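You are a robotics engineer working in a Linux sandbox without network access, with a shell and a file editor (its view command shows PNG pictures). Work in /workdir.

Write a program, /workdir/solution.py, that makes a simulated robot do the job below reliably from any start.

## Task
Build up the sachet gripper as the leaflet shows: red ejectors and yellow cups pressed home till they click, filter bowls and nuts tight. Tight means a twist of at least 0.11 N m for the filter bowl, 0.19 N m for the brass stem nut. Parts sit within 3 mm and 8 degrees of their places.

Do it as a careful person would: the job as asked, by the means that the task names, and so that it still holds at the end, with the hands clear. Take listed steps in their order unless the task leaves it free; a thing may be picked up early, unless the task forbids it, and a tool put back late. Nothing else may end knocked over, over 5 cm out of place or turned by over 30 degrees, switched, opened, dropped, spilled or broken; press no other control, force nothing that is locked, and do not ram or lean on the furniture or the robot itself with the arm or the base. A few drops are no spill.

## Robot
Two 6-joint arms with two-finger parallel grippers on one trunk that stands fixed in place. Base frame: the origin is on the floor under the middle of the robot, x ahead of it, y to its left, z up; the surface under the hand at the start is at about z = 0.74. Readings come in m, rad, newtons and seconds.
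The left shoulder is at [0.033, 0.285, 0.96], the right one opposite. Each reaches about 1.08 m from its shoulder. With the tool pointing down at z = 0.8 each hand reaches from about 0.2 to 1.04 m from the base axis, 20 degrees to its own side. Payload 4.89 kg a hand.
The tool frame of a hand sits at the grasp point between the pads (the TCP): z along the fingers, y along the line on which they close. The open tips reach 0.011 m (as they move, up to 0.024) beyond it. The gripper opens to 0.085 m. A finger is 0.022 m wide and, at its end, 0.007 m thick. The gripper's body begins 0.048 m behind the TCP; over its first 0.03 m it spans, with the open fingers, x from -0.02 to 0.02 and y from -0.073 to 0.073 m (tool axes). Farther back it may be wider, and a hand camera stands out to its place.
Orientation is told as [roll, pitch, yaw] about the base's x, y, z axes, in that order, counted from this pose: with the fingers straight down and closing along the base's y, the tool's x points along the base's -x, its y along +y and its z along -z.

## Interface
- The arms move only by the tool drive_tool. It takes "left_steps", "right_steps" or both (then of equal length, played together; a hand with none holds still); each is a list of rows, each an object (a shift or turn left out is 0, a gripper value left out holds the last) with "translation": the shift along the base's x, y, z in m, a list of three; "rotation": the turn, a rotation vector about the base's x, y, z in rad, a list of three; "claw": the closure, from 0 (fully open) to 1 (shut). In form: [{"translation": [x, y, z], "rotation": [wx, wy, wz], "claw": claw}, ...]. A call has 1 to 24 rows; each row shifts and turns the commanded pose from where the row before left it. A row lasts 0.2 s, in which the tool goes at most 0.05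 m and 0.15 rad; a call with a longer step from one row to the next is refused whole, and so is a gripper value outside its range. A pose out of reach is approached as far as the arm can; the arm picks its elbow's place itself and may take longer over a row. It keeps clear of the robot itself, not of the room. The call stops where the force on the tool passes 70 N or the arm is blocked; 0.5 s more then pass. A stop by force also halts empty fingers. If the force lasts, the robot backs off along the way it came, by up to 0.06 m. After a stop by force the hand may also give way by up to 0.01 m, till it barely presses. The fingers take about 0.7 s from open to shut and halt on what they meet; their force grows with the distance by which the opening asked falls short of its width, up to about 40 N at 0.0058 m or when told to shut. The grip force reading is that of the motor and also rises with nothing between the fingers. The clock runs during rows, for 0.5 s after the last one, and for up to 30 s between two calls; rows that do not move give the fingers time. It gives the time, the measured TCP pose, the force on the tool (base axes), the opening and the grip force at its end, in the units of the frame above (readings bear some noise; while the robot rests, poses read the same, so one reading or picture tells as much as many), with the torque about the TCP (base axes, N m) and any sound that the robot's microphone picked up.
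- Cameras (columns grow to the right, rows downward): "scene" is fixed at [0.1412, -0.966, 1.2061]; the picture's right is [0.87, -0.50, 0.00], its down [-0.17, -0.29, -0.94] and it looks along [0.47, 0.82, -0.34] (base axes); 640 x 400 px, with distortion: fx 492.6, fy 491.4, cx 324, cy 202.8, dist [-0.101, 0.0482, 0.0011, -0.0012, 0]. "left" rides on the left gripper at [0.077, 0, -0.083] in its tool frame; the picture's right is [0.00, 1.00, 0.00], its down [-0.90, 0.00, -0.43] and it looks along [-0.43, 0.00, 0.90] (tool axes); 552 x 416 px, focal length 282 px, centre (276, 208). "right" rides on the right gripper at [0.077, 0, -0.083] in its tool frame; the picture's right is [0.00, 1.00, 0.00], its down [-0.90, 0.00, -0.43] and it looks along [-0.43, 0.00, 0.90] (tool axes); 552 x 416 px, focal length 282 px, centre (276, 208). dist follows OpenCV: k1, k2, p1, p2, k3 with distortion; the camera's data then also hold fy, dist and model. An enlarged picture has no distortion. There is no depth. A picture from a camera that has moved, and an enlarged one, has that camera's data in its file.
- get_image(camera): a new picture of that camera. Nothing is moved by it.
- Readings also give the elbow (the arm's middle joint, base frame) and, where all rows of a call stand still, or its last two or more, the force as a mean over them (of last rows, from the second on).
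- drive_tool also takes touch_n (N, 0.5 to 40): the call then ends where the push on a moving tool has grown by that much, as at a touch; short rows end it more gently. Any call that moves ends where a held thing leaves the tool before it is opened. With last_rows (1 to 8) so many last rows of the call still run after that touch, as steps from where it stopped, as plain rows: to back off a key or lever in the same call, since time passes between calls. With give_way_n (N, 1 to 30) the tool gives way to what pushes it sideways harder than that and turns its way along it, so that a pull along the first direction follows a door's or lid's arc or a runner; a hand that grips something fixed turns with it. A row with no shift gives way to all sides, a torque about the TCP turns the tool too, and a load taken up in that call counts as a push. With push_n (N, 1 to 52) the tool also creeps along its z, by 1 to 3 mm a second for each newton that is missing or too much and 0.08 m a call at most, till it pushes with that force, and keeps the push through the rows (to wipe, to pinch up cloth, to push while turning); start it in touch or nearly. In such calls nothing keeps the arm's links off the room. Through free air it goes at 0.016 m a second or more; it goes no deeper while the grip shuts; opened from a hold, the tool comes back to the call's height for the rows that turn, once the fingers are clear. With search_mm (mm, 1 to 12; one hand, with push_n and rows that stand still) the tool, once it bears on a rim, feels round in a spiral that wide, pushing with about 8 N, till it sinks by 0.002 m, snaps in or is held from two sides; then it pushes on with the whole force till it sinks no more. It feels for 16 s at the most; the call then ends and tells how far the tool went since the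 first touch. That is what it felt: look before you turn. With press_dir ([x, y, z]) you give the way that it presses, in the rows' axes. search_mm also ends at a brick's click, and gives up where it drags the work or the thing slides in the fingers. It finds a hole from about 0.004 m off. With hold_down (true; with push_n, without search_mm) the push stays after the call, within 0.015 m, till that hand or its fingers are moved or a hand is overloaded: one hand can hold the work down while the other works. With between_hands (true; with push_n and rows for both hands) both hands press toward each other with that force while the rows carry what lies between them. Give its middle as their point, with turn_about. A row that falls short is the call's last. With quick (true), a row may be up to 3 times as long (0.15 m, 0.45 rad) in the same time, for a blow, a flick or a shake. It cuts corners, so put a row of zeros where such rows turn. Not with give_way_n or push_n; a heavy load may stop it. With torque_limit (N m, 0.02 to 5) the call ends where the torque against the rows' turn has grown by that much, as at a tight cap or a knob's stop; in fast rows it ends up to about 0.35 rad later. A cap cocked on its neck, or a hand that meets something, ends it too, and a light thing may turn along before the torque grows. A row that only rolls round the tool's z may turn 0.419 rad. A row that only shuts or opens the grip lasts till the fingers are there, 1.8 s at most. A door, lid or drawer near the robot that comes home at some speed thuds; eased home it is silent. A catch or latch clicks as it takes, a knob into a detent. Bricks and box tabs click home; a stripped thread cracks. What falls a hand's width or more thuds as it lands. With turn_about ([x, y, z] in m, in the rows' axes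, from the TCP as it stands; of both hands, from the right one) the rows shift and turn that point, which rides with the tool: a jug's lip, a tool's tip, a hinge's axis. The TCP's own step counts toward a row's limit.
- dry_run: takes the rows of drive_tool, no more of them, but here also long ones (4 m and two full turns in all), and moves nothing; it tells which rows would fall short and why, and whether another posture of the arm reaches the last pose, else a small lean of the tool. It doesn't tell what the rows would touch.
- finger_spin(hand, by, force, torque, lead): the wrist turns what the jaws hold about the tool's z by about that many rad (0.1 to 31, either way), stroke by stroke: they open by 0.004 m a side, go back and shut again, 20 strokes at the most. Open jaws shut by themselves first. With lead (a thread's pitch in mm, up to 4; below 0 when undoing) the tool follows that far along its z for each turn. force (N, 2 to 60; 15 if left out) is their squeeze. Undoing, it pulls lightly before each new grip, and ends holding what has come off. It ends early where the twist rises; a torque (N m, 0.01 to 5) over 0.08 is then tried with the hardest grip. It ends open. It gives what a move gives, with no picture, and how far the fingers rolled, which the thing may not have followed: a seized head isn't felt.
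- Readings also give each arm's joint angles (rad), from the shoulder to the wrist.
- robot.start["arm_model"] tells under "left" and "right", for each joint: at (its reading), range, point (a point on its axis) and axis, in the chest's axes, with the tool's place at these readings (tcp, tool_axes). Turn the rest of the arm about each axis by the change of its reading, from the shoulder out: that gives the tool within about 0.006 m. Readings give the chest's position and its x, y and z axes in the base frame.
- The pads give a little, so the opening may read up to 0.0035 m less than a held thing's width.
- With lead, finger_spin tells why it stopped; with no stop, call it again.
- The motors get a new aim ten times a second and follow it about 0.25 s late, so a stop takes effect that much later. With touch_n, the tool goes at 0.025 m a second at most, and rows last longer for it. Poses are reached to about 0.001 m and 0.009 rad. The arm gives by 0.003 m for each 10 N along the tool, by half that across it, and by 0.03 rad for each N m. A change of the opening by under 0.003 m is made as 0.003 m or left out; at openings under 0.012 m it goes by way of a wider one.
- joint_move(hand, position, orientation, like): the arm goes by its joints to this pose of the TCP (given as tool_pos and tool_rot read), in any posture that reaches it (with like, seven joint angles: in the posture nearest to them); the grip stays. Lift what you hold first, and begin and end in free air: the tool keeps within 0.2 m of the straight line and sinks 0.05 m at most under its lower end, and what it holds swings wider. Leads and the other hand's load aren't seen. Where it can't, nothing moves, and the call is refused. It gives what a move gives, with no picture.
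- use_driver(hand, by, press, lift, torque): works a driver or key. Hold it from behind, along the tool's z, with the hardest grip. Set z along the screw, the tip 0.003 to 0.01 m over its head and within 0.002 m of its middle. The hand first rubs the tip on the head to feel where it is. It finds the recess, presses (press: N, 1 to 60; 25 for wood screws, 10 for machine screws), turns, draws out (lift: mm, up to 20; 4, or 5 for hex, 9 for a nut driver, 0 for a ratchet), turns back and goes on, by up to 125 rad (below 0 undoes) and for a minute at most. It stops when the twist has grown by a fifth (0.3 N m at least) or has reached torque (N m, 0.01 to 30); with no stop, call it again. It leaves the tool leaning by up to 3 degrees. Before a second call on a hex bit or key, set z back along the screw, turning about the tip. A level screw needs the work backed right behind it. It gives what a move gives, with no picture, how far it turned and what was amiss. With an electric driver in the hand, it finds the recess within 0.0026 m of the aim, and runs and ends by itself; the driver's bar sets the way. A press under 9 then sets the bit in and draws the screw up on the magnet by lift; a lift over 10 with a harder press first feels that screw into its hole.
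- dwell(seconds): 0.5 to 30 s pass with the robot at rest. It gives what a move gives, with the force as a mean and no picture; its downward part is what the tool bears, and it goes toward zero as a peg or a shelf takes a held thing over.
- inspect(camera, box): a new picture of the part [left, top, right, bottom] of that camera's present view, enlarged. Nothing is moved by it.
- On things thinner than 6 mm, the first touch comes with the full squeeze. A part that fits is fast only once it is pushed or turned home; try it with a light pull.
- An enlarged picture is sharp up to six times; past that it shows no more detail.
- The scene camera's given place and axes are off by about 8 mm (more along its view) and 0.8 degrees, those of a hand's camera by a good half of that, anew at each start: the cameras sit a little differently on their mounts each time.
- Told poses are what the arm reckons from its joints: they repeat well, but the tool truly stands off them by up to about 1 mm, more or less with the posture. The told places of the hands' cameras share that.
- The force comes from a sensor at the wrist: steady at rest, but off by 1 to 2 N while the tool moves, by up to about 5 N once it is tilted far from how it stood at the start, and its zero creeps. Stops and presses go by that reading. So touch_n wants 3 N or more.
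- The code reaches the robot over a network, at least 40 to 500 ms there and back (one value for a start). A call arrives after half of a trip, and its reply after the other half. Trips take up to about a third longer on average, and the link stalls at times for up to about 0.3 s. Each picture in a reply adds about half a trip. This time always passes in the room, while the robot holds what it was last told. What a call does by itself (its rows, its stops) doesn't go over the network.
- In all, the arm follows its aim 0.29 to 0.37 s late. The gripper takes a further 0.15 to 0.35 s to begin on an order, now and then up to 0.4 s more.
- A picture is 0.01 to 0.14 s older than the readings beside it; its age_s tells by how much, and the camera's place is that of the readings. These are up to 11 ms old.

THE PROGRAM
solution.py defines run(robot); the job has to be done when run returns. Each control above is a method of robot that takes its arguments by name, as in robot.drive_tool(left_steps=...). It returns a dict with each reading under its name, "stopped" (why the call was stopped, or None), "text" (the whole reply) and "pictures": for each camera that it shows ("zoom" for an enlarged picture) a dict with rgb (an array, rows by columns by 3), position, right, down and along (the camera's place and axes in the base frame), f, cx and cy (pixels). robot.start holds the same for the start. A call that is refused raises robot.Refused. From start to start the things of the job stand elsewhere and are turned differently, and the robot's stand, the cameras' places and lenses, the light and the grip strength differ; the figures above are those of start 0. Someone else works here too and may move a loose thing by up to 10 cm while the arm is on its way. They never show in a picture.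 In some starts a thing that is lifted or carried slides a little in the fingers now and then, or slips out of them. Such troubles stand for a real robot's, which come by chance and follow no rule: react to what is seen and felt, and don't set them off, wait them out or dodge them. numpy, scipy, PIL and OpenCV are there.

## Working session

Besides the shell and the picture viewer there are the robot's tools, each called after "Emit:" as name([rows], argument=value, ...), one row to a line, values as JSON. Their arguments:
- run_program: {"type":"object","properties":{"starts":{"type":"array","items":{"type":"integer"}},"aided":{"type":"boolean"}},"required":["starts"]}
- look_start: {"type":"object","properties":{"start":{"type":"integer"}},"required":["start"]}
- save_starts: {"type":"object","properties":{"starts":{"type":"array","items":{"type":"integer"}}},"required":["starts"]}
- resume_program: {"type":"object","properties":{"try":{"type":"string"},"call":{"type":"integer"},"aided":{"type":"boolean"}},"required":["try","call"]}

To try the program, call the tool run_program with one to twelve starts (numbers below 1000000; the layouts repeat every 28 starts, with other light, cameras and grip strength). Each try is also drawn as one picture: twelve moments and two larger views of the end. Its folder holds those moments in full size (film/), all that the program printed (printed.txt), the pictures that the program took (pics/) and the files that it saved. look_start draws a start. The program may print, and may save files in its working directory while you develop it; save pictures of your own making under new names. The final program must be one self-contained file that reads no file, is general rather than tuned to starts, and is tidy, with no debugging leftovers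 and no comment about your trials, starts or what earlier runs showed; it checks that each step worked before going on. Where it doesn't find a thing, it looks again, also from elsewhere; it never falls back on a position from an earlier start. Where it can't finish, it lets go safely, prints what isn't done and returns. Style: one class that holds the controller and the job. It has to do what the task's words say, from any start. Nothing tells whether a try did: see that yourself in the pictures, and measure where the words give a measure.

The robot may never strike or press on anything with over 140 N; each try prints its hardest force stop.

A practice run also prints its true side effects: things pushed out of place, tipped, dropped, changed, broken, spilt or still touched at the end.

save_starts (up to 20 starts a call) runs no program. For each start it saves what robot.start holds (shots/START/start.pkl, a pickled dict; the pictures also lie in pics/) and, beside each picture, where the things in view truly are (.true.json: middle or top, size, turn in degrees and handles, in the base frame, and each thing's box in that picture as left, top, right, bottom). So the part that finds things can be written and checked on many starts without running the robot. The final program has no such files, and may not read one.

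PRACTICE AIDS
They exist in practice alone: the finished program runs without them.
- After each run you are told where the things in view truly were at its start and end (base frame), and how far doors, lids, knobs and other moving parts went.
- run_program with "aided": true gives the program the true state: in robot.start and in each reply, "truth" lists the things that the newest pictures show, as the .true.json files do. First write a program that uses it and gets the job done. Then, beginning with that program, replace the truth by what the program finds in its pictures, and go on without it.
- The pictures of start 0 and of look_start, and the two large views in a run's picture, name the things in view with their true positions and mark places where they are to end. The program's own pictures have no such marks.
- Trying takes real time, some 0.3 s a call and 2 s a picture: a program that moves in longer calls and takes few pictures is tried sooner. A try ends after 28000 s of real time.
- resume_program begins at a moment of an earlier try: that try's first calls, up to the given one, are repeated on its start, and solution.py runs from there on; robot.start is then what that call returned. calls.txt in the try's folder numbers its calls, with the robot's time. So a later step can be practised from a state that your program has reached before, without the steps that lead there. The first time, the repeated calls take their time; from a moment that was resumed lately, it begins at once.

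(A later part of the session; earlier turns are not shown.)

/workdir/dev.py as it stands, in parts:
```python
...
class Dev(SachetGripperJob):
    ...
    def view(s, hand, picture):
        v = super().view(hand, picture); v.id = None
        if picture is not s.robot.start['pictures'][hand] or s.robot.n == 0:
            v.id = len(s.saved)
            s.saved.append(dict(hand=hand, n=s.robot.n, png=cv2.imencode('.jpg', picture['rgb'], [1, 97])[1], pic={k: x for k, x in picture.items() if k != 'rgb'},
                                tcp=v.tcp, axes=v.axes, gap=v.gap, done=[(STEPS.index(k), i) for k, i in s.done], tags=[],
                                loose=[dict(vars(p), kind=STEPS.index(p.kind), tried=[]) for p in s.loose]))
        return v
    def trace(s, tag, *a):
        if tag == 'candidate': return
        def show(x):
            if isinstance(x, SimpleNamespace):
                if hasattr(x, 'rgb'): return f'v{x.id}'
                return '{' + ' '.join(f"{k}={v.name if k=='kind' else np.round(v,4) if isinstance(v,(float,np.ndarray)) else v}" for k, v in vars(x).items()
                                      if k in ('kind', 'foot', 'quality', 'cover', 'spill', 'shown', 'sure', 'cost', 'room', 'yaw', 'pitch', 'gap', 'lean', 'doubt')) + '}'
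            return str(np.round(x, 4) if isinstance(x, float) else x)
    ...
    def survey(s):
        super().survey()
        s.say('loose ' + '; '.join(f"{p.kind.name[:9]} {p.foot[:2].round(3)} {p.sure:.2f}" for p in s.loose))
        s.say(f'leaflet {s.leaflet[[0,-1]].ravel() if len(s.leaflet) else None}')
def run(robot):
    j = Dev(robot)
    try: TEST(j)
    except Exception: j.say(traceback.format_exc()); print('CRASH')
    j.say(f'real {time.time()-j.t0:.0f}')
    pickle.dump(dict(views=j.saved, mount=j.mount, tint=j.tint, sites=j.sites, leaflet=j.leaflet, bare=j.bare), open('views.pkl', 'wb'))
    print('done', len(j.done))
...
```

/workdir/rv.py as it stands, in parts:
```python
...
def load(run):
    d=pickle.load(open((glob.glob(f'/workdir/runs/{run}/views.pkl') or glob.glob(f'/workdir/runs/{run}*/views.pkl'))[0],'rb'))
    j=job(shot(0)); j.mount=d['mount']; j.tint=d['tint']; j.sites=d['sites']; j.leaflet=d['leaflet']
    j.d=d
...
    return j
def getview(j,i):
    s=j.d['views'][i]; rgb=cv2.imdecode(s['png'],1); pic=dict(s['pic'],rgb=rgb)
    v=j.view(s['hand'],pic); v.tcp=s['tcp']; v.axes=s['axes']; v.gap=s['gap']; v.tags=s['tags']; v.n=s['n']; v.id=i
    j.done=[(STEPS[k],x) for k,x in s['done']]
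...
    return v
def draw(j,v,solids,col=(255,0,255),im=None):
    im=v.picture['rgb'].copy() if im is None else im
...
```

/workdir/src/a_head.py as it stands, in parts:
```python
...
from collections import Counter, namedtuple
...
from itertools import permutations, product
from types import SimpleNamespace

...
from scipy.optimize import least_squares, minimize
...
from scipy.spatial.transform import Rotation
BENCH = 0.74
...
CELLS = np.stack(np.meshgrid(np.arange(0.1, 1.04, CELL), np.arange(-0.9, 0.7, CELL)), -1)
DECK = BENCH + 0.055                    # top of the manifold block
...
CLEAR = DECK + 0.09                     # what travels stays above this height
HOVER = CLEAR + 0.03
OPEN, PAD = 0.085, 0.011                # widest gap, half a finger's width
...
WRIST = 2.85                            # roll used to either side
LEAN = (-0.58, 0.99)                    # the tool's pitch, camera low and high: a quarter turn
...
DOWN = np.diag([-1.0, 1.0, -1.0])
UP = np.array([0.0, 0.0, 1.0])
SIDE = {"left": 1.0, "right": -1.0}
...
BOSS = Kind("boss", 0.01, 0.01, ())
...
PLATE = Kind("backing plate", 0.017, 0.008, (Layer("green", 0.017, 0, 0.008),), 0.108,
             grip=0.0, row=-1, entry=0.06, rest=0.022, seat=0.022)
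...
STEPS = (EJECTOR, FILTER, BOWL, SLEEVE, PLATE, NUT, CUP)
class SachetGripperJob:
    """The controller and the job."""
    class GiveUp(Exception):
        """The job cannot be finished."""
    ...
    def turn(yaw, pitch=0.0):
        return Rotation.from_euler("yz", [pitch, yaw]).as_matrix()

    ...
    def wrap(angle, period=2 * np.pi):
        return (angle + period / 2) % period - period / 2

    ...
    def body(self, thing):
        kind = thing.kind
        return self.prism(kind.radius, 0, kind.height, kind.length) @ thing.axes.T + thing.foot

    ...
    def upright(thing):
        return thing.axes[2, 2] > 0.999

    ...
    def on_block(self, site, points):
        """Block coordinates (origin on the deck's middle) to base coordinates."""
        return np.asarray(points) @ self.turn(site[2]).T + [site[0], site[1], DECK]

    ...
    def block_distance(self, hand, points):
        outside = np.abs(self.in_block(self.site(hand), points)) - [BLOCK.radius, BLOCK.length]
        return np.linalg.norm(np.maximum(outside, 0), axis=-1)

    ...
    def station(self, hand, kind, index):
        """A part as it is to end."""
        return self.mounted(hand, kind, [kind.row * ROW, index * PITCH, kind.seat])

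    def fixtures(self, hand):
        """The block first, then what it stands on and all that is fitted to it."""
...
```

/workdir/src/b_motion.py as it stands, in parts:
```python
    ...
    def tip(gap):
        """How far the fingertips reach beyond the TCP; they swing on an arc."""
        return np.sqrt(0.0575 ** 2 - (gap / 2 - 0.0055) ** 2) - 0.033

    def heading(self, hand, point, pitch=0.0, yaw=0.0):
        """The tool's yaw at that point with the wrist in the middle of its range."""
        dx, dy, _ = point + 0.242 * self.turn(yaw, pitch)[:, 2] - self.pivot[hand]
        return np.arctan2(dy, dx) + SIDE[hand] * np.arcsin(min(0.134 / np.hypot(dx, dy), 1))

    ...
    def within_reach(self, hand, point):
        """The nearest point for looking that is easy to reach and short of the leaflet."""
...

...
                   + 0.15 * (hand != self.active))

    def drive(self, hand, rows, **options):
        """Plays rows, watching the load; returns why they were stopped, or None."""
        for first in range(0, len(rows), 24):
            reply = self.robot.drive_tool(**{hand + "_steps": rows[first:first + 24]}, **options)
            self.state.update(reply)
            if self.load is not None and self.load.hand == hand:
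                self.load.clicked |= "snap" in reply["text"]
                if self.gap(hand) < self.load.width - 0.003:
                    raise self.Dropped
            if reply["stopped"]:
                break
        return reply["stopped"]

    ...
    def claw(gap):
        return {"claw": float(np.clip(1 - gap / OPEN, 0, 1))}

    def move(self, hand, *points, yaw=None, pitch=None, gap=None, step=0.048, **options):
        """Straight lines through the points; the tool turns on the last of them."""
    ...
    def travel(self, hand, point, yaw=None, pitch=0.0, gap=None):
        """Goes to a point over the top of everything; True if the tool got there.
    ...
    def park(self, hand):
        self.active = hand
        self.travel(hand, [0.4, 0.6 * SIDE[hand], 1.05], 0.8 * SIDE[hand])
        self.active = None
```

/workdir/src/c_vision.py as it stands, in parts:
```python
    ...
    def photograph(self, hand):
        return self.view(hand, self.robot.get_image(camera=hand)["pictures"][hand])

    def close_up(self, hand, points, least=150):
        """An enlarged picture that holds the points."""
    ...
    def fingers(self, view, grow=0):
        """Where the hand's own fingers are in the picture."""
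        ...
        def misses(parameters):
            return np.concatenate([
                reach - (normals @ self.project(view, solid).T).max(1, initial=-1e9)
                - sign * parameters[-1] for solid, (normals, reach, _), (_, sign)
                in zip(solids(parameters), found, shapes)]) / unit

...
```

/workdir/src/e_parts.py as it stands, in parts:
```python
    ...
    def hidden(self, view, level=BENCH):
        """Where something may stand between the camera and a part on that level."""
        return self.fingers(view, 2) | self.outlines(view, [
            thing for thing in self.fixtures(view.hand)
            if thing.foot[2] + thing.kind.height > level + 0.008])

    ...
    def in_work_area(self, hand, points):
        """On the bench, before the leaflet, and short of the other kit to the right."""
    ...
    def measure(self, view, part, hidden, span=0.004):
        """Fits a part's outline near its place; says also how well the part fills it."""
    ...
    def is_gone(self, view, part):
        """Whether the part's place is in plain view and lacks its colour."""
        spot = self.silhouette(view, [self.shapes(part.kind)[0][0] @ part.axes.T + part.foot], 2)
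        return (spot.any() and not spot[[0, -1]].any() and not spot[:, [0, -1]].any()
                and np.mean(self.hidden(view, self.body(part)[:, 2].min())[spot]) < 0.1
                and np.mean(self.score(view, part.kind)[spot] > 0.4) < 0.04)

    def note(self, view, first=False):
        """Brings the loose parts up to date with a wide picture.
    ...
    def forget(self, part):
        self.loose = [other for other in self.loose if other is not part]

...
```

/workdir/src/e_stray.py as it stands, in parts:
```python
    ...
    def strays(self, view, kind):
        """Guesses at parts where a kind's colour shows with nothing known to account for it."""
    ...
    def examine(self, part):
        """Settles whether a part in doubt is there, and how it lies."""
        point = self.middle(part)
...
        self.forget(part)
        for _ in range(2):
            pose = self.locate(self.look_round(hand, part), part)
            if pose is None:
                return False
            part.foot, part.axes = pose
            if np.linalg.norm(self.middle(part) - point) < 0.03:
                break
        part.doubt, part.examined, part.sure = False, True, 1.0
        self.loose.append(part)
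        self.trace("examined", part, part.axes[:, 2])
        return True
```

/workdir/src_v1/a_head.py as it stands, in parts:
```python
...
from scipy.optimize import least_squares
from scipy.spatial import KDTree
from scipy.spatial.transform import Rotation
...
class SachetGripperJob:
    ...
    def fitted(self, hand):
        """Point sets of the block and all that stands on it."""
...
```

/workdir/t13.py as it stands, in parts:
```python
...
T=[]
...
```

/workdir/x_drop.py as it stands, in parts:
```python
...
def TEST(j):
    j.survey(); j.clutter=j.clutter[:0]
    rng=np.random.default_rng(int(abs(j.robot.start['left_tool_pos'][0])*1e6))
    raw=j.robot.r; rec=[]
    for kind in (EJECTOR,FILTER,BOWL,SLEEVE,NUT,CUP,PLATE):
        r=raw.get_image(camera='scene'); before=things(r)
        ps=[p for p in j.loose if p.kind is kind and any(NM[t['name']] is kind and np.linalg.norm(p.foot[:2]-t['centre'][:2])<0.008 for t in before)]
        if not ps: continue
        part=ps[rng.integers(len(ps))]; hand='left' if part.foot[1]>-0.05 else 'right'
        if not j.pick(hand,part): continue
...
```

```bash
cd /workdir; cat > src/f_plan.py <<'E'

    # ------------------------------------------------------------ room to grasp

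    @staticmethod
    @lru_cache
    def surface(kind):
        """Points all over a kind of thing, about its foot."""
        half = np.array([kind.length or kind.radius, kind.radius, kind.height / 2])
        grid = np.array(list(product(*(np.linspace(-1, 1, 2 * int(size / 0.006) + 3)
                                       for size in half))))
        grid = grid[np.abs(grid).max(1) == 1]
        if not kind.length:
            grid[:, :2] *= (np.abs(grid[:, :2]).max(1) / (np.hypot(*grid.T[:2]) + 1e-9))[:, None]
        return (grid + UP) * half

    def shell(self, *things):
        return np.vstack([np.zeros((0, 3))] + [self.surface(thing.kind) @ thing.axes.T + thing.foot
                                               for thing in things])

    def floor(self, part):
        """The level under which the fingers must not reach for a part."""
        return BENCH if part.kind is PLATE else max(self.body(part)[:, 2].min(), BENCH)

    def obstacles(self, hand, part):
        """Points round a part: on what is known to be there, and on what may be."""
        block, *things = self.fixtures(hand) + [other for other in self.loose if other is not part]
        known = np.vstack([self.shell(*(thing for thing in things if not thing.doubt))] + [
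            np.insert(self.leaflet + [0.3 * rise, 0], 2, BENCH + rise, 1)
            for rise in np.arange(0, 0.22, 0.01)])
        unknown = np.vstack([self.shell(*(thing for thing in things if thing.doubt)),
                             np.insert(CELLS[::2, ::2][~self.bare[::2, ::2]], 2, BENCH + 0.015, 1)])
        rim = ConvexHull(self.body(part)[:, :2]).equations
        known, unknown = (points[(points[:, :2] @ rim[:, :2].T + rim[:, 2]).max(1) > margin]
                          for points, margin in ((known, 0.001), (unknown, 0.005)))
        return [points[(np.linalg.norm(points - part.foot, axis=1) < 0.35)
                       & (points[:, 2] > self.floor(part) + 0.001)]
                for points in (np.vstack([known, self.shell(block)]), unknown)]

    @staticmethod
    def clearance(points, tips, axes, gap):
        """The least distance from the points to the hand, as it comes in along its own z."""
        half = gap / 2
        boxes = np.array([  # x from, x to, y to either side, from this far behind the tips on
            (-PAD, PAD, half + 0.009, 0.0), (-PAD, PAD, half + 0.016, 0.015),
            (-0.014, 0.014, half + 0.033, 0.034), (-0.02, 0.02, half + 0.02, 0.038),
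            (-0.02, 0.02, 0.073, 0.06), (-0.039, 0.039, 0.045, 0.09), (0.04, 0.105, 0.02, 0.087),
            (-0.065, 0.065, 0.065, 0.17)])
        local = (points[points[:, 2] > tips[2] - PAD * abs(axes[2, 0]) - 0.004] - tips) @ axes
        x, y, z = local[(np.abs(local - [0.02, 0, -0.2]) < [0.1, 0.088, 0.215]).all(1)].T[..., None]
        out = np.stack([np.maximum(boxes[:, 0] - x, x - boxes[:, 1]), np.abs(y) - boxes[:, 2],
                        boxes[:, 3] + z])
        apart = np.where((out > 0).any(0), np.linalg.norm(np.maximum(out, 0), axis=0), out.max(0))
        return apart.min(initial=1.0)

    def crowding(self, obstacles, tips, axes, gap, wrist):
        """The cost of having little room; infinite where the hand would hit something."""
        known, unknown = (self.clearance(points, tips, axes, gap) for points in obstacles)
        if known < 0 or np.sum((obstacles[0] - wrist) ** 2, 1).min(initial=1) < 0.075 ** 2:
            return np.inf
        return sum(weight * (150 * max(0.012 - room, 0) + 1500 * max(0.004 - room, 0))
                   for weight, room in ((1, known), (0.5, max(unknown, -0.004))))

    def posture(self, hand, points, pitch, yaw):
        """That yaw as the wrist takes it, and the wrist's place, at the first of the points.

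        None if the arm cannot hold the tool so at all of them.
        """
        middle = self.heading(hand, points[0], pitch, yaw)
        roll = self.wrap(yaw - middle)
        if abs(roll) > WRIST - 0.6 * pitch ** 2:
            return None
        wrists = [self.wrist(hand, point, pitch, yaw) for point in points]
        return None if any(wrist is None for wrist in wrists) else (middle + roll, wrists[0])

    def serves(self, hand, kind, point):
        """Whether that hand can bring a part down there, pointing straight down."""
        return self.wrist(hand, np.r_[point[:2], CLEAR + kind.grip + self.tip(0)]) is not None

    # ------------------------------------------------------------ ways to grasp

    def sides(self, part):
        """The ways to close on a part: tool yaws, its tilt as seen from them, where, and a cost.

        The tilt is None for closing on its two ends.
        """
        kind, axis, middle = part.kind, part.axes[:, 2], self.middle(part)
        lengthwise = np.arctan2(*part.axes[1::-1, 0 if kind is PLATE else 2])
        if kind is not PLATE and abs(axis[2]) > 0.995:
            yield np.arange(36) * np.pi / 18, np.pi * (axis[2] < 0), middle, 0
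            return
        for yaw in (lengthwise, lengthwise + np.pi):
            tilt = np.arctan2(axis @ self.turn(yaw)[:, 0], axis[2])
            for shift in (0, 0.02, -0.02, 0.035, -0.035, 0.06, -0.06) if kind is PLATE else (0,):
                yield [yaw], tilt, middle + shift * part.axes[:, 0], 30 * abs(shift)
        if kind is not PLATE and abs(axis[2]) < 0.25:
            yield lengthwise + np.array([0.5, -0.5]) * np.pi, None, middle, 1

    def outcome(self, kind, tilt, pitch):
        """The best rest to which the hand can turn a part: work then left, pitch, middle's height."""
        if tilt is None:
            return 8, 0.0, kind.radius
        rests = [(3, 0, kind.height / 2), (3 if len(kind.layers) == 1 else 13, np.pi, kind.height / 2)]
        rests += [(8, side * np.pi / 2, kind.radius) for side in (1, -1) if kind is not PLATE]
        leans = [(work, pitch + self.wrap(aim - tilt), rise) for work, aim, rise in rests]
        return min(((work, np.clip(lean, *LEAN), rise) for work, lean, rise in leans
                    if LEAN[0] - 0.08 < lean < LEAN[1] + 0.08), default=(np.inf, 0.0, 0.0))

    def holds(self, kind, tilt, pitch, rise):
        """Where the fingertips may be, from the middle of a part that is so high off its floor.

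        Gives the cost, the tips in tool axes, and the pitch for putting the part down again,
        which is None if it can be fitted as it is held.
        """
        if pitch == 0 and tilt is not None and abs(tilt) < 0.03:
            yield 0, min(kind.height / 2 - kind.grip, rise - 0.0015) * UP, None
        work, lean, next_rise = self.outcome(kind, tilt, pitch)
        wide = [layer for layer in kind.layers if layer.radius > kind.radius - 0.0006]
        spine = np.arange(wide[-1].low, wide[0].high, 0.0005) - kind.height / 2
        if tilt is None:
            spine, tilt = np.arange(-1, 1, 0.05) * kind.layers[-1].radius, 0
        across, along = np.outer([-np.sin(tilt - pitch), -np.cos(tilt - pitch)], spine)
        for offset in across.mean() + np.arange(-3, 4) * 0.004:
            deepest = min((height - 0.0015 + offset * np.sin(angle) - PAD * abs(np.sin(angle)))
                          / np.cos(angle) for angle, height in ((pitch, rise), (lean, next_rise)))
            for depth in {min(deepest, along.mean() + cap) for cap in (0.008, 0.001)}:
                contact = 0.0005 * np.sum((np.abs(across - offset) < PAD - 0.001)
                                          & (along < depth - 0.001))
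                if contact >= 0.0035:
                    yield (work + 2 * abs(pitch) + 150 * max(0.012 - contact, 0)
                           + 30 * abs(offset - across.mean()), np.array([offset, 0, depth]), lean)

    def plan_grasp(self, hand, part, limit=np.inf):
        """The best way, if any costs less than limit, for that hand to take a part."""
        kind, best = part.kind, None
        obstacles, floor = self.obstacles(hand, part), self.floor(part)
        ways = [(cost + extra, yaws, pitch, centre, offset, lean,
                 2 * kind.radius if tilt is not None else kind.height)
                for yaws, tilt, centre, extra in self.sides(part) for pitch in PITCHES
                for cost, offset, lean in self.holds(kind, tilt, pitch, centre[2] - floor)]
        for base, yaws, pitch, centre, offset, lean, width in sorted(ways, key=lambda way: way[0]):
            for yaw in yaws if base < limit else ():
                axes = self.turn(yaw, pitch) @ DOWN
                tips = centre + axes @ offset
                tcp = tips - self.tip(width) * axes[:, 2]
                back = (max(0.035, (DECK + PAD - tips[2]) / np.cos(pitch)) if pitch
                        else self.body(part)[:, 2].max() + 0.012 - tips[2])
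                ready = tcp - back * axes[:, 2]
                posture = self.posture(hand, (tcp, ready, np.r_[ready[:2], HOVER]), pitch, yaw)
                if posture is None:
                    continue
                yaw, wrist = posture
                sight = centre - 0.04 * self.turn(yaw)[:, 0]
                handicap = (base + 0.15 * abs(yaw - self.yaw(hand))
                            + 1.5 * (centre[2] < DECK and self.block_distance(hand, sight) < 0.012)
                            + 5 * sum(abs(self.wrap(yaw - old.yaw)) + abs(pitch - old.pitch) < 0.5
                                      for old in part.tried))
                for play, extra in ((0.018, 0), (0.009, 0.7)) if handicap < limit else ():
                    cost = handicap + extra + self.crowding(obstacles, tips, axes, width + play, wrist)
                    if cost < limit:
                        limit, best = cost, SimpleNamespace(
                            cost=cost, yaw=yaw, pitch=pitch, lean=lean, width=width, gap=width + play,
                            offset=tcp - part.foot, ready=ready)
        return best

    def plan_route(self, part, indices):
        """For each station: the cost, the hand and the grasp with which the part best begins."""
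        routes, limit = {index: (1e3, None, None) for index in indices}, np.inf
        for hand in sorted(SIDE, key=lambda hand: np.linalg.norm(part.foot - self.pivot[hand])):
            grasp = self.plan_grasp(hand, part, limit)
            for index in indices if grasp else ():
                goal = self.station(hand, part.kind, index).foot
                cost = (grasp.cost + 0.5 * (hand != self.active) + np.linalg.norm(part.foot - goal)
                        + 4 * (grasp.lean is None and not self.serves(hand, part.kind, goal))
                        + 2 * self.misses[hand, part.kind, index])
                routes[index] = min(routes[index], (cost, hand, grasp), key=lambda route: route[0])
                limit = max(route[0] for route in routes.values())
        return routes

    def choose(self, parts, indices):
        """The next part, station, hand and grasp, such that the rest go as directly as they can.

        What lies on the block is in the way, and goes first.
        """
        routes = [self.plan_route(part, indices) for part in parts]
        order = min(permutations(indices, len(parts)),
                    key=lambda order: sum(route[index][0] for route, index in zip(routes, order)))
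        part, index, (_, hand, grasp) = min(
            ((part, index, route[index]) for part, index, route in zip(parts, order, routes)),
            key=lambda way: way[2][0] - 50 * (self.middle(way[0])[2] > DECK))
        return part, index, hand, grasp

    # ------------------------------------------------------------ ways to let go

    def plan_release(self, part, yaw, pitch, obstacles):
        """The cost of leaving the load as that part lies, and the yaw as the wrist takes it."""
        load, axes = self.load, self.turn(yaw, pitch) @ DOWN
        tcp = part.foot - axes @ load.foot
        posture = self.posture(load.hand, (tcp, np.r_[tcp[:2], load.level]), pitch, yaw)
        if posture is None:
            return np.inf, None
        yaw, wrist = posture
        return 0.15 * abs(yaw - self.yaw(load.hand)) + self.crowding(
            obstacles, tcp + self.tip(load.width) * axes[:, 2], axes, load.width + 0.01, wrist), yaw

    def laid(self, spot, yaw, pitch):
        """The load as it would lie on the bench at that spot, with the tool so turned."""
        part = self.thing(self.load.kind, np.zeros(3), self.turn(yaw, pitch) @ DOWN @ self.load.axes)
        part.foot = np.r_[spot - self.middle(part)[:2], BENCH - self.body(part)[:, 2].min()]
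        return part

    def free_spots(self, index):
        """Empty places, with their cost, that a hand which serves that station can reach too."""
        hand, kind = self.load.hand, self.load.kind
        takers = [other for other in SIDE
                  if self.serves(other, kind, self.station(other, kind, index).foot)]
        spots = CELLS[::6, ::6][ndimage.binary_erosion(self.bare, iterations=7)[::6, ::6]]
        spots = spots[self.in_work_area(hand, spots) & (self.block_distance(hand, spots) > 0.05)]
        taken = np.vstack([self.shell(*self.fixtures(hand), *self.loose)[:, :2], self.leaflet])
        costs = (np.linalg.norm(spots - self.tcp(hand)[:2], axis=1)
                 + 15 * np.maximum(0.07 + kind.length / 2 - KDTree(taken).query(spots)[0], 0))
        return [(costs[k], spots[k]) for k in np.argsort(costs) if self.serves(hand, kind, spots[k])
                and any(self.serves(other, kind, spots[k]) for other in takers)]

    def plan_rest(self, index, pitch):
        """The load as it best waits on the bench for its next grasp, and the tool's yaw there."""
        best = (np.inf, None, None)
        for tries, (handicap, spot) in enumerate(self.free_spots(index)[:60]):
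            if best[0] < 100 and tries >= 8:
                break
            here = self.thing(BOSS, np.r_[spot, BENCH])
            obstacles, options = self.obstacles(self.load.hand, here), []
            taken = KDTree(np.vstack([*obstacles, np.zeros(3)])[:, :2])
            for yaw in np.arange(16) * np.pi / 8:
                part = self.laid(spot, yaw, pitch)
                if taken.query(self.shell(part)[:, :2])[0].min() > 0.012:
                    options.append((*self.plan_release(part, yaw, pitch, obstacles), part))
            for cost, yaw, part in sorted(options, key=lambda option: option[0])[:2]:
                if handicap + cost < best[0]:
                    cost += handicap + self.plan_route(self.righted(part), [index])[index][0]
                    best = min(best, (cost, part, yaw), key=lambda rest: rest[0])
        if best[1] is None:
            raise self.GiveUp("there is no free place on the bench")
        return best[1:]

    def righted(self, part):
        """A part that was put down, as it will come to rest."""
        kind, rise = part.kind, part.axes[2, 2]
        if rise > 0.9 or rise < -0.9 and len(kind.layers) == 1:
            return self.thing(kind, np.r_[self.middle(part)[:2], BENCH],
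                              self.turn(np.arctan2(*part.axes[1::-1, 0])))
        return self.thing(kind, part.foot, part.axes, doubt=True)
E
cat > src/g_job.py <<'E'

    # ------------------------------------------------------- taking and carrying

    def look_at(self, hand, part):
        """Checks a part in a close picture and, if it stands, measures it again."""
        view = self.close_up(hand, self.body(part))
        if self.upright(part) and abs(self.pitch[hand]) < 0.45:
            seen = self.measure(view, part, self.hidden(view, part.foot[2]))
            self.trace("look", view, seen, seen.foot - part.foot)
            if seen.quality > 0.5 and seen.cover > 0.3 and seen.shift < 0.005:
                part.foot, part.axes = seen.foot, seen.axes
                return True
        return part.examined and not self.is_gone(view, part)

    def close_on(self, hand, part, grasp):
        """Goes down to a part and shuts the fingers; True if they hold its width."""
        before = part.axes
        if not (self.travel(hand, np.r_[grasp.ready[:2], max(HOVER, grasp.ready[2])],
                            grasp.yaw, grasp.pitch, grasp.gap)
                and not self.move(hand, grasp.ready, touch_n=8) and self.look_at(hand, part)):
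            return False
        aim = part.foot + grasp.offset
        yaw = grasp.yaw + Rotation.from_matrix(part.axes @ before.T).as_rotvec()[2]
        if self.move(hand, aim, yaw=yaw, step=0.01, touch_n=6):
            if np.linalg.norm(self.tcp(hand) - aim) > 0.002:
                return False
            self.move(hand, self.tcp(hand) - 0.0015 * self.axes(hand)[:, 2])
        self.drive(hand, [self.claw(0)])
        if abs(self.gap(hand) - grasp.width) < 0.003:
            return True
        self.drive(hand, [self.claw(grasp.gap)])
        return False

    def pick(self, hand, part, grasp):
        """Looks at a part from above, takes it and lifts it clear; False if that failed."""
        self.travel(hand, self.within_reach(hand, np.r_[part.foot[:2], HOVER + 0.01]), grasp.yaw,
                    gap=OPEN)
        part.worth = 0.0
        self.note(self.photograph(hand))
        part.doubt |= part.worth == 0 and not part.examined
        if part.doubt or not any(other is part for other in self.loose):
            return False
        grasp = self.plan_grasp(hand, part)
        self.trace("grasp", hand, part, grasp)
        if grasp is None:
            return False
        if not self.close_on(hand, part, grasp):
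            self.withdraw(hand)
            part.doubt = True
            part.tried.append(grasp)
            return False
        self.forget(part)
        at, axes = self.tcp(hand), self.axes(hand)
        foot = (part.foot - at) @ axes - [0, (self.middle(part) - at) @ axes[:, 1], 0]
        hangs = foot[2] if grasp.lean is None else np.linalg.norm(self.body(part) - at, axis=1).max()
        self.load = SimpleNamespace(hand=hand, kind=part.kind, foot=foot, axes=axes.T @ part.axes,
                                    width=self.gap(hand), lean=grasp.lean, level=CLEAR + hangs,
                                    clicked=False)
        shift = self.way_out(hand, part)
        if shift.any():
            self.move(hand, at + 0.002 * UP, at + 0.002 * UP + shift, step=0.005, touch_n=10)
        self.move(hand, np.r_[self.tcp(hand)[:2], self.load.level], step=0.03)
        return True

    def way_out(self, hand, part):
        """The shift that brings a part, and the fingers on it, out from under the block's edge."""
        pads = np.array(list(product((-PAD, PAD), (-1, 1), self.tip(0) - np.array([0, 0.03]))))
        pads[:, 1] *= self.gap(hand) / 2 + 0.008
        points = np.vstack([self.shell(part), pads @ self.axes(hand).T + self.tcp(hand)])
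        points = points[points[:, 2] < DECK - 0.005]
        if self.block_distance(hand, points).min(initial=1) > 0.004:
            return np.zeros(3)
        others = KDTree(self.shell(self.fixtures(hand)[1], *self.loose)[:, :2])
        shifts = [length * self.turn(angle)[:, 0] for length in np.arange(0.005, 0.1, 0.005)
                  for angle in np.arange(16) * np.pi / 8]
        return min((shift for shift in shifts
                    if self.block_distance(hand, points + shift).min() > 0.005),
                   key=lambda shift: np.linalg.norm(shift) + 10 * sum(
                       max(0.003 - others.query((points + share * shift)[:, :2])[0].min(), 0)
                       for share in (0.5, 1)), default=np.zeros(3))

    def carried(self):
        """The load's foot."""
        return self.tcp(self.load.hand) + self.axes(self.load.hand) @ self.load.foot

    def hand_for(self, foot, yaw):
        """The TCP that puts the load's foot there, at the tool's present pitch."""
        return foot - self.turn(yaw, self.pitch[self.load.hand]) @ DOWN @ self.load.foot

    def bring(self, foot, yaw, **options):
        return self.move(self.load.hand, self.hand_for(foot, yaw), yaw=yaw, **options)

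    def carry(self, foot, yaw, pitch=0.0):
        """Takes the load to above a place; True if it got there."""
        point = foot - self.turn(yaw, pitch) @ DOWN @ self.load.foot
        return self.travel(self.load.hand, np.r_[point[:2], self.load.level], yaw, pitch)

    def let_go(self):
        load, self.load = self.load, None
        self.drive(load.hand, [self.claw(load.width + 0.01)])
        self.withdraw(load.hand)

    def withdraw(self, hand):
        """Backs out of whatever may be overhead, then rises."""
        at, along = self.tcp(hand), self.axes(hand)[:, 2]
        if self.pitch[hand] and at[2] < DECK + 0.025:
            self.move(hand, at + along * (DECK + 0.025 - at[2]) / along[2], step=0.03)
        if at[2] < HOVER:
            self.move(hand, np.r_[self.tcp(hand)[:2], HOVER])

    def set_down(self, index):
        """Puts the load on a free spot of the bench, the better way up, to be taken afresh."""
        load = self.load
        pitch = load.lean or 0.0
        part, yaw = self.plan_rest(index, pitch)
        self.trace("rest", part, yaw, pitch)
        self.carry(part.foot, yaw, pitch)
        if not self.bring(part.foot + 0.008 * UP, yaw, touch_n=3.5):
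            self.bring(part.foot - 0.005 * UP, yaw, step=0.002, touch_n=3.5)
        part.foot[:2] = self.carried()[:2]
        self.let_go()
        part = self.righted(part)
        part.sure, part.examined = 1.0, part.kind is PLATE
        self.loose.append(part)

    # ------------------------------------------------------------------ fitting

    def height(self):
        """The load's foot above the deck."""
        return self.carried()[2] - DECK

    def press(self, force, rows, **options):
        self.drive(self.load.hand, [{}] * rows, push_n=force, **options)

    def enter(self, place, yaw):
        """Lowers the load into or onto its counterpart, feeling for the way where it bears."""
        kind = self.load.kind
        snaps = kind.rest > kind.seat and not kind.lead
        above = np.r_[place[:2], DECK + kind.entry + 0.005]
        if self.bring(above, yaw, touch_n=5):
            return False
        if np.linalg.norm(self.carried()[:2] - place[:2]) > 0.0005:
            self.bring(above, yaw)
        for attempt in range(3):
            if attempt:
                self.press(9, 3, search_mm=1 + 2 * attempt)
                place = self.carried()
            self.bring(np.r_[place[:2], DECK + kind.rest - 0.004], yaw, step=0.005, touch_n=4)
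            if snaps:
                self.press(12, 6)
            self.trace("enter", kind.name, round(self.height() - kind.rest, 4))
            if self.height() < kind.rest + (-0.001 if snaps else 0.002):
                return True
        return False

    def snap_home(self):
        for force in (27, 32, 38):
            if not self.load.clicked:
                self.press(force, 8)
        self.trace("snap", self.load.clicked, round(self.height() - self.load.kind.seat, 4))
        return self.load.clicked

    def screw_home(self, place):
        """Runs the load down its thread in long strokes, then tightens it slowly."""
        hand, kind = self.load.hand, self.load.kind
        width, grip = 2 * kind.radius, self.tcp(hand)[2] - self.carried()[2]
        free_run = (kind.rest - kind.seat) / kind.lead * 2 * np.pi
        top = self.heading(hand, place) + WRIST

        def regrip(yaw, turned, squeeze):
            self.roll(hand, yaw - self.yaw(hand), 0.41, [self.claw(width + 0.008)])
            level = DECK + max(kind.rest - kind.lead * turned / (2 * np.pi), kind.seat) + grip
            shift = np.r_[place[:2], level] - self.tcp(hand)
            level_out = Rotation.from_matrix(self.turn(yaw) @ DOWN @ self.axes(hand).T).as_rotvec()
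            self.drive(hand, [{"translation": shift.tolist(), "rotation": level_out.tolist()},
                              self.claw(squeeze)])

        turned, seated = 0.0, None
        while not seated and turned < free_run + 4 * np.pi:
            regrip(top, turned + WRIST * (turned > 0), width - 0.0035)
            pushing = {"push_n": 4} if turned == 0 else {}
            seated = self.roll(hand, -2 * WRIST, 0.41, torque_limit=0.08, **pushing)
            turned += top - self.yaw(hand)
            self.trace("stroke", round(turned, 2), round(free_run, 2))
        if seated and turned > free_run - 2 * np.pi:
            regrip(min(self.yaw(hand) + 1.5, top), np.inf, 0)
            return bool(self.roll(hand, -1.4, 0.06, torque_limit=kind.torque))
        if seated:      # too early: it is cocked on its thread
            self.state.update(self.robot.finger_spin(hand=hand, by=-min(turned + np.pi, 31),
                                                     lead=-1000 * kind.lead))
        return False

    def take_back(self):
        """Lifts the load off its station with a light pull; False if it holds fast there."""
        hand = self.load.hand
        self.drive(hand, [self.claw(0)])
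        point = np.r_[self.tcp(hand)[:2], self.load.level]
        return not self.move(hand, point, step=0.01, touch_n=15)

    def deliver(self, index):
        """Makes the load fast at its station or, failing that, puts it down for another try."""
        hand, kind = self.load.hand, self.load.kind
        goal = self.station(hand, kind, index)
        obstacles = self.obstacles(hand, goal)
        yaws = (self.site(hand)[2] + np.array([0.5, -0.5]) * np.pi if kind is PLATE
                else np.arange(24) * np.pi / 12)
        cost, yaw = min((self.plan_release(goal, yaw, 0.0, obstacles) for yaw in yaws),
                        key=lambda option: option[0])
        if self.load.lean is not None or cost == np.inf:
            self.set_down(index)
            return
        if not (self.carry(goal.foot, yaw) and self.enter(goal.foot, yaw)
                and (self.screw_home(goal.foot) if kind.lead
                     else kind.rest == kind.seat or self.snap_home())):
            self.misses[hand, kind, index] += 1
            if self.take_back():
                self.set_down(index)
                return
            goal.doubt = True
        self.let_go()
        view = self.close_up(hand, self.body(goal))
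        seen = self.measure(view, goal, self.fingers(view))
        self.trace("fitted", view, seen, seen.foot - goal.foot)
        if goal.doubt or seen.cover < 0.35:
            goal.doubt, goal.sure = True, 1.0
            self.loose.append(goal)
        else:
            self.done.append((kind, index))

    # ------------------------------------------------------------------ the job

    def missing(self, kind):
        return [index for index in ((0,) if kind is PLATE else (-1, 0, 1))
                if (kind, index) not in self.done]

    def viewpoints(self, near):
        """Places and yaws to look from: round a point, under the block's edge, over the bench."""
        site = self.site("right")
        for yaw in () if near is None else (0.0, 2.1, -2.1):
            yield np.r_[near[:2], 1.03], yaw
        sweep = [site[:2] + offset for offset in ((0.1, 0), (0.1, 0.3), (-0.18, 0.3), (-0.18, 0),
                                                  (-0.18, -0.35), (0.1, -0.35))]
        for spot in sweep:
            yield np.r_[spot, 1.05], 0.0
        for x, y in ((0.16, -0.14), (0, -0.25), (-0.18, -0.08), (-0.18, 0.08), (0, 0.25), (0.16, 0.14)):
            yield self.on_block(site, [x, y, HOVER - DECK]), site[2] + np.arctan2(-y / 2, -x)
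        for yaw, spot in product((1.57, -1.57), sweep):
            yield np.r_[spot, 1.0], yaw

    def search(self, kind, near=None):
        """Looks round till one more part of that kind is found; False if none is."""
        rejected = [np.zeros(3)]
        for point, yaw in self.viewpoints(near):
            hand = self.nearer_hand(point)
            self.travel(hand, self.within_reach(hand, point), yaw, gap=OPEN)
            view = self.photograph(hand)
            self.note(view)
            guesses = [part for part in self.parts(kind) if part.doubt] + sorted(
                self.strays(view, kind), key=lambda part: -part.sure)
            self.trace("guesses", view.id, *guesses)
            for guess in guesses[:3]:
                point = self.middle(guess)
                if np.linalg.norm((rejected - point)[:, :2], axis=1).min() > 0.015:
                    if self.examine(guess):
                        return True
                    rejected.append(point)
        return False

    def count_seated(self, kind):
        """Takes a part that was found at home, right down on its seat, as fitted."""
        for part, index in product(self.parts(kind), self.missing(kind)):
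            goal = self.station("right", kind, index)
            if (not part.doubt and self.upright(part)
                    and np.linalg.norm(part.foot - goal.foot) < 0.003):
                self.forget(part)
                self.done.append((kind, index))

    def advance(self, kind):
        """One move toward having all parts of that kind fitted."""
        parts = self.parts(kind)[:len(self.missing(kind))]
        if not parts:
            if not (self.search(kind) or self.search(kind)):
                raise self.GiveUp(f"no further {kind.name} was found")
        elif parts[-1].doubt:
            self.examine(next(part for part in parts if part.doubt))
        else:
            part, index, hand, grasp = self.choose(parts, self.missing(kind))
            try:
                if grasp is None:
                    part.doubt = True
                elif self.pick(hand, part, grasp):
                    self.deliver(index)
            except self.Dropped:
                self.trace("dropped")
                near = self.carried()
                self.let_go()
                self.search(kind, near)
        self.count_seated(kind)

    def retire(self):
        """Lowers what is still held till it bears, lets it go, and takes the arm away."""
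        if self.load is not None:
            hand, sink = self.load.hand, self.carried()[2] - BENCH
            with suppress(self.Dropped):
                self.move(hand, self.tcp(hand) - sink * UP, touch_n=4)
            self.let_go()
        if self.active is not None:
            self.withdraw(self.active)
            self.park(self.active)

    def run(self):
        try:
            self.survey()
            for kind in STEPS:
                fruitless = 0
                while self.missing(kind):
                    count = len(self.done)
                    self.advance(kind)
                    fruitless = 0 if len(self.done) > count else fruitless + 1
                    if fruitless > 24:
                        raise self.GiveUp(f"a {kind.name} could not be fitted")
        except (self.GiveUp, self.robot.Refused) as reason:
            print(f"Stopped: {reason}. Not fitted:", ", ".join(
                f"{len(self.missing(kind))} x {kind.name}" for kind in STEPS if self.missing(kind)))
        with suppress(self.robot.Refused):
            self.retire()


def run(robot):
    SachetGripperJob(robot).run()
E
python3 - <<'E'
import re
p='/workdir/src/a_head.py'; s=open(p).read()
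s=s.replace("from itertools import permutations, product\n","from contextlib import suppress\nfrom functools import lru_cache\nfrom itertools import permutations, product\n")
s=s.replace("from scipy.spatial import KDTree","from scipy.spatial import ConvexHull, KDTree")
s=s.replace("DOWN = np.diag","PITCHES = (0.0, -0.2, 0.2, -0.4, 0.4, 0.7, *LEAN)\nDOWN = np.diag")
open(p,'w').write(s)
p='/workdir/src/e_stray.py'; s=open(p).read()
s=s.replace('''        hand = min(SIDE, key=lambda hand: np.linalg.norm(point - self.pivot[hand])
                   + 0.15 * (hand != self.active))
''','''        hand = self.nearer_hand(point)
''')
open(p,'w').write(s)
p='/workdir/src/b_motion.py'; s=open(p).read()
s=s.replace('''    def drive(self, hand, rows''','''    def nearer_hand(self, point):
        return min(SIDE, key=lambda hand: np.linalg.norm(point - self.pivot[hand])
                   + 0.15 * (hand != self.active))

    def drive(self, hand, rows''')
open(p,'w').write(s)
p='/workdir/dev.py'; s=open(p).read()
s=s.replace(" clutter {len(s.clutter)}","").replace("clutter=j.clutter","bare=j.bare").replace("'gap', 'lying')","'gap', 'lean', 'doubt')")
s=s.replace("done=[(STEPS.index(k), i) for k, i in s.done], tags=[]","done=[(STEPS.index(k), i) for k, i in s.done], tags=[],\n                                loose=[dict(vars(p), kind=STEPS.index(p.kind), tried=[]) for p in s.loose]")
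open(p,'w').write(s)
p='/workdir/rv.py'; s=open(p).read()
s=s.replace("    j.d=d\n","    j.d=d\n    if 'bare' in d: j.bare=d['bare']\n")
s=s.replace("    return v\ndef draw","    if 'loose' in s: j.loose=[SimpleNamespace(**dict(p,kind=STEPS[p['kind']])) for p in s['loose']]\n    return v\ndef draw")
open(p,'w').write(s)
E
./mk.sh; cat t13.py
```

```text
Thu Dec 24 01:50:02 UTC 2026
from rv import *
import sys
T=[]
for run in sys.argv[1:]:
    j=load(run); site=j.sites['right']
    gx,gy=np.meshgrid(np.arange(-0.4,0.36,0.004),np.arange(0.62,-0.6,-0.004),indexing='xy')
    P=np.stack([gx+site[0],gy+site[1],0*gx+BENCH+0.008],-1)
    free=np.zeros(gx.shape); dark=np.zeros(gx.shape); seen=np.zeros(gx.shape)
    for i in range(21):
        v=j.colours(getview(j,i)); j.done=[]
        rgb=cv2.GaussianBlur(v.rgb/j.tint[v.hand],(0,0),1.5)+1
        ratio=rgb/rgb[...,1:2]
        green=2*rgb[...,1]/(rgb[...,0]+rgb[...,2])
        hid=j.hidden(v)|j.fingers(v,10)
        u=j.project(v,P)
        ok=j.sample(np.float32(hid),u)<0.01
        b=j.sample(v.bright,u); g=j.sample(green,u); viv=j.sample(v.vivid,u)
        seen+=ok
        free+=ok&(g>1.03)&(viv<0.35)&(b<1.3)&(b>0.12)
        dark+=ok&(b<0.6)&(g<1.01)
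    im=np.zeros(gx.shape+(3,),'u1'); im[seen>0]=(90,90,90); im[free>0]=(0,140,0); im[(dark>0)&(free==0)]=(255,0,0); im[(dark>=free)&(free>0)]=(255,200,0)
    im=cv2.resize(im.transpose(1,0,2)[::-1].copy(),None,fx=1.8,fy=1.8,interpolation=0); cv2.putText(im,run,(4,14),0,0.5,(255,255,255)); T.append(im)
tiles(T,3)
```

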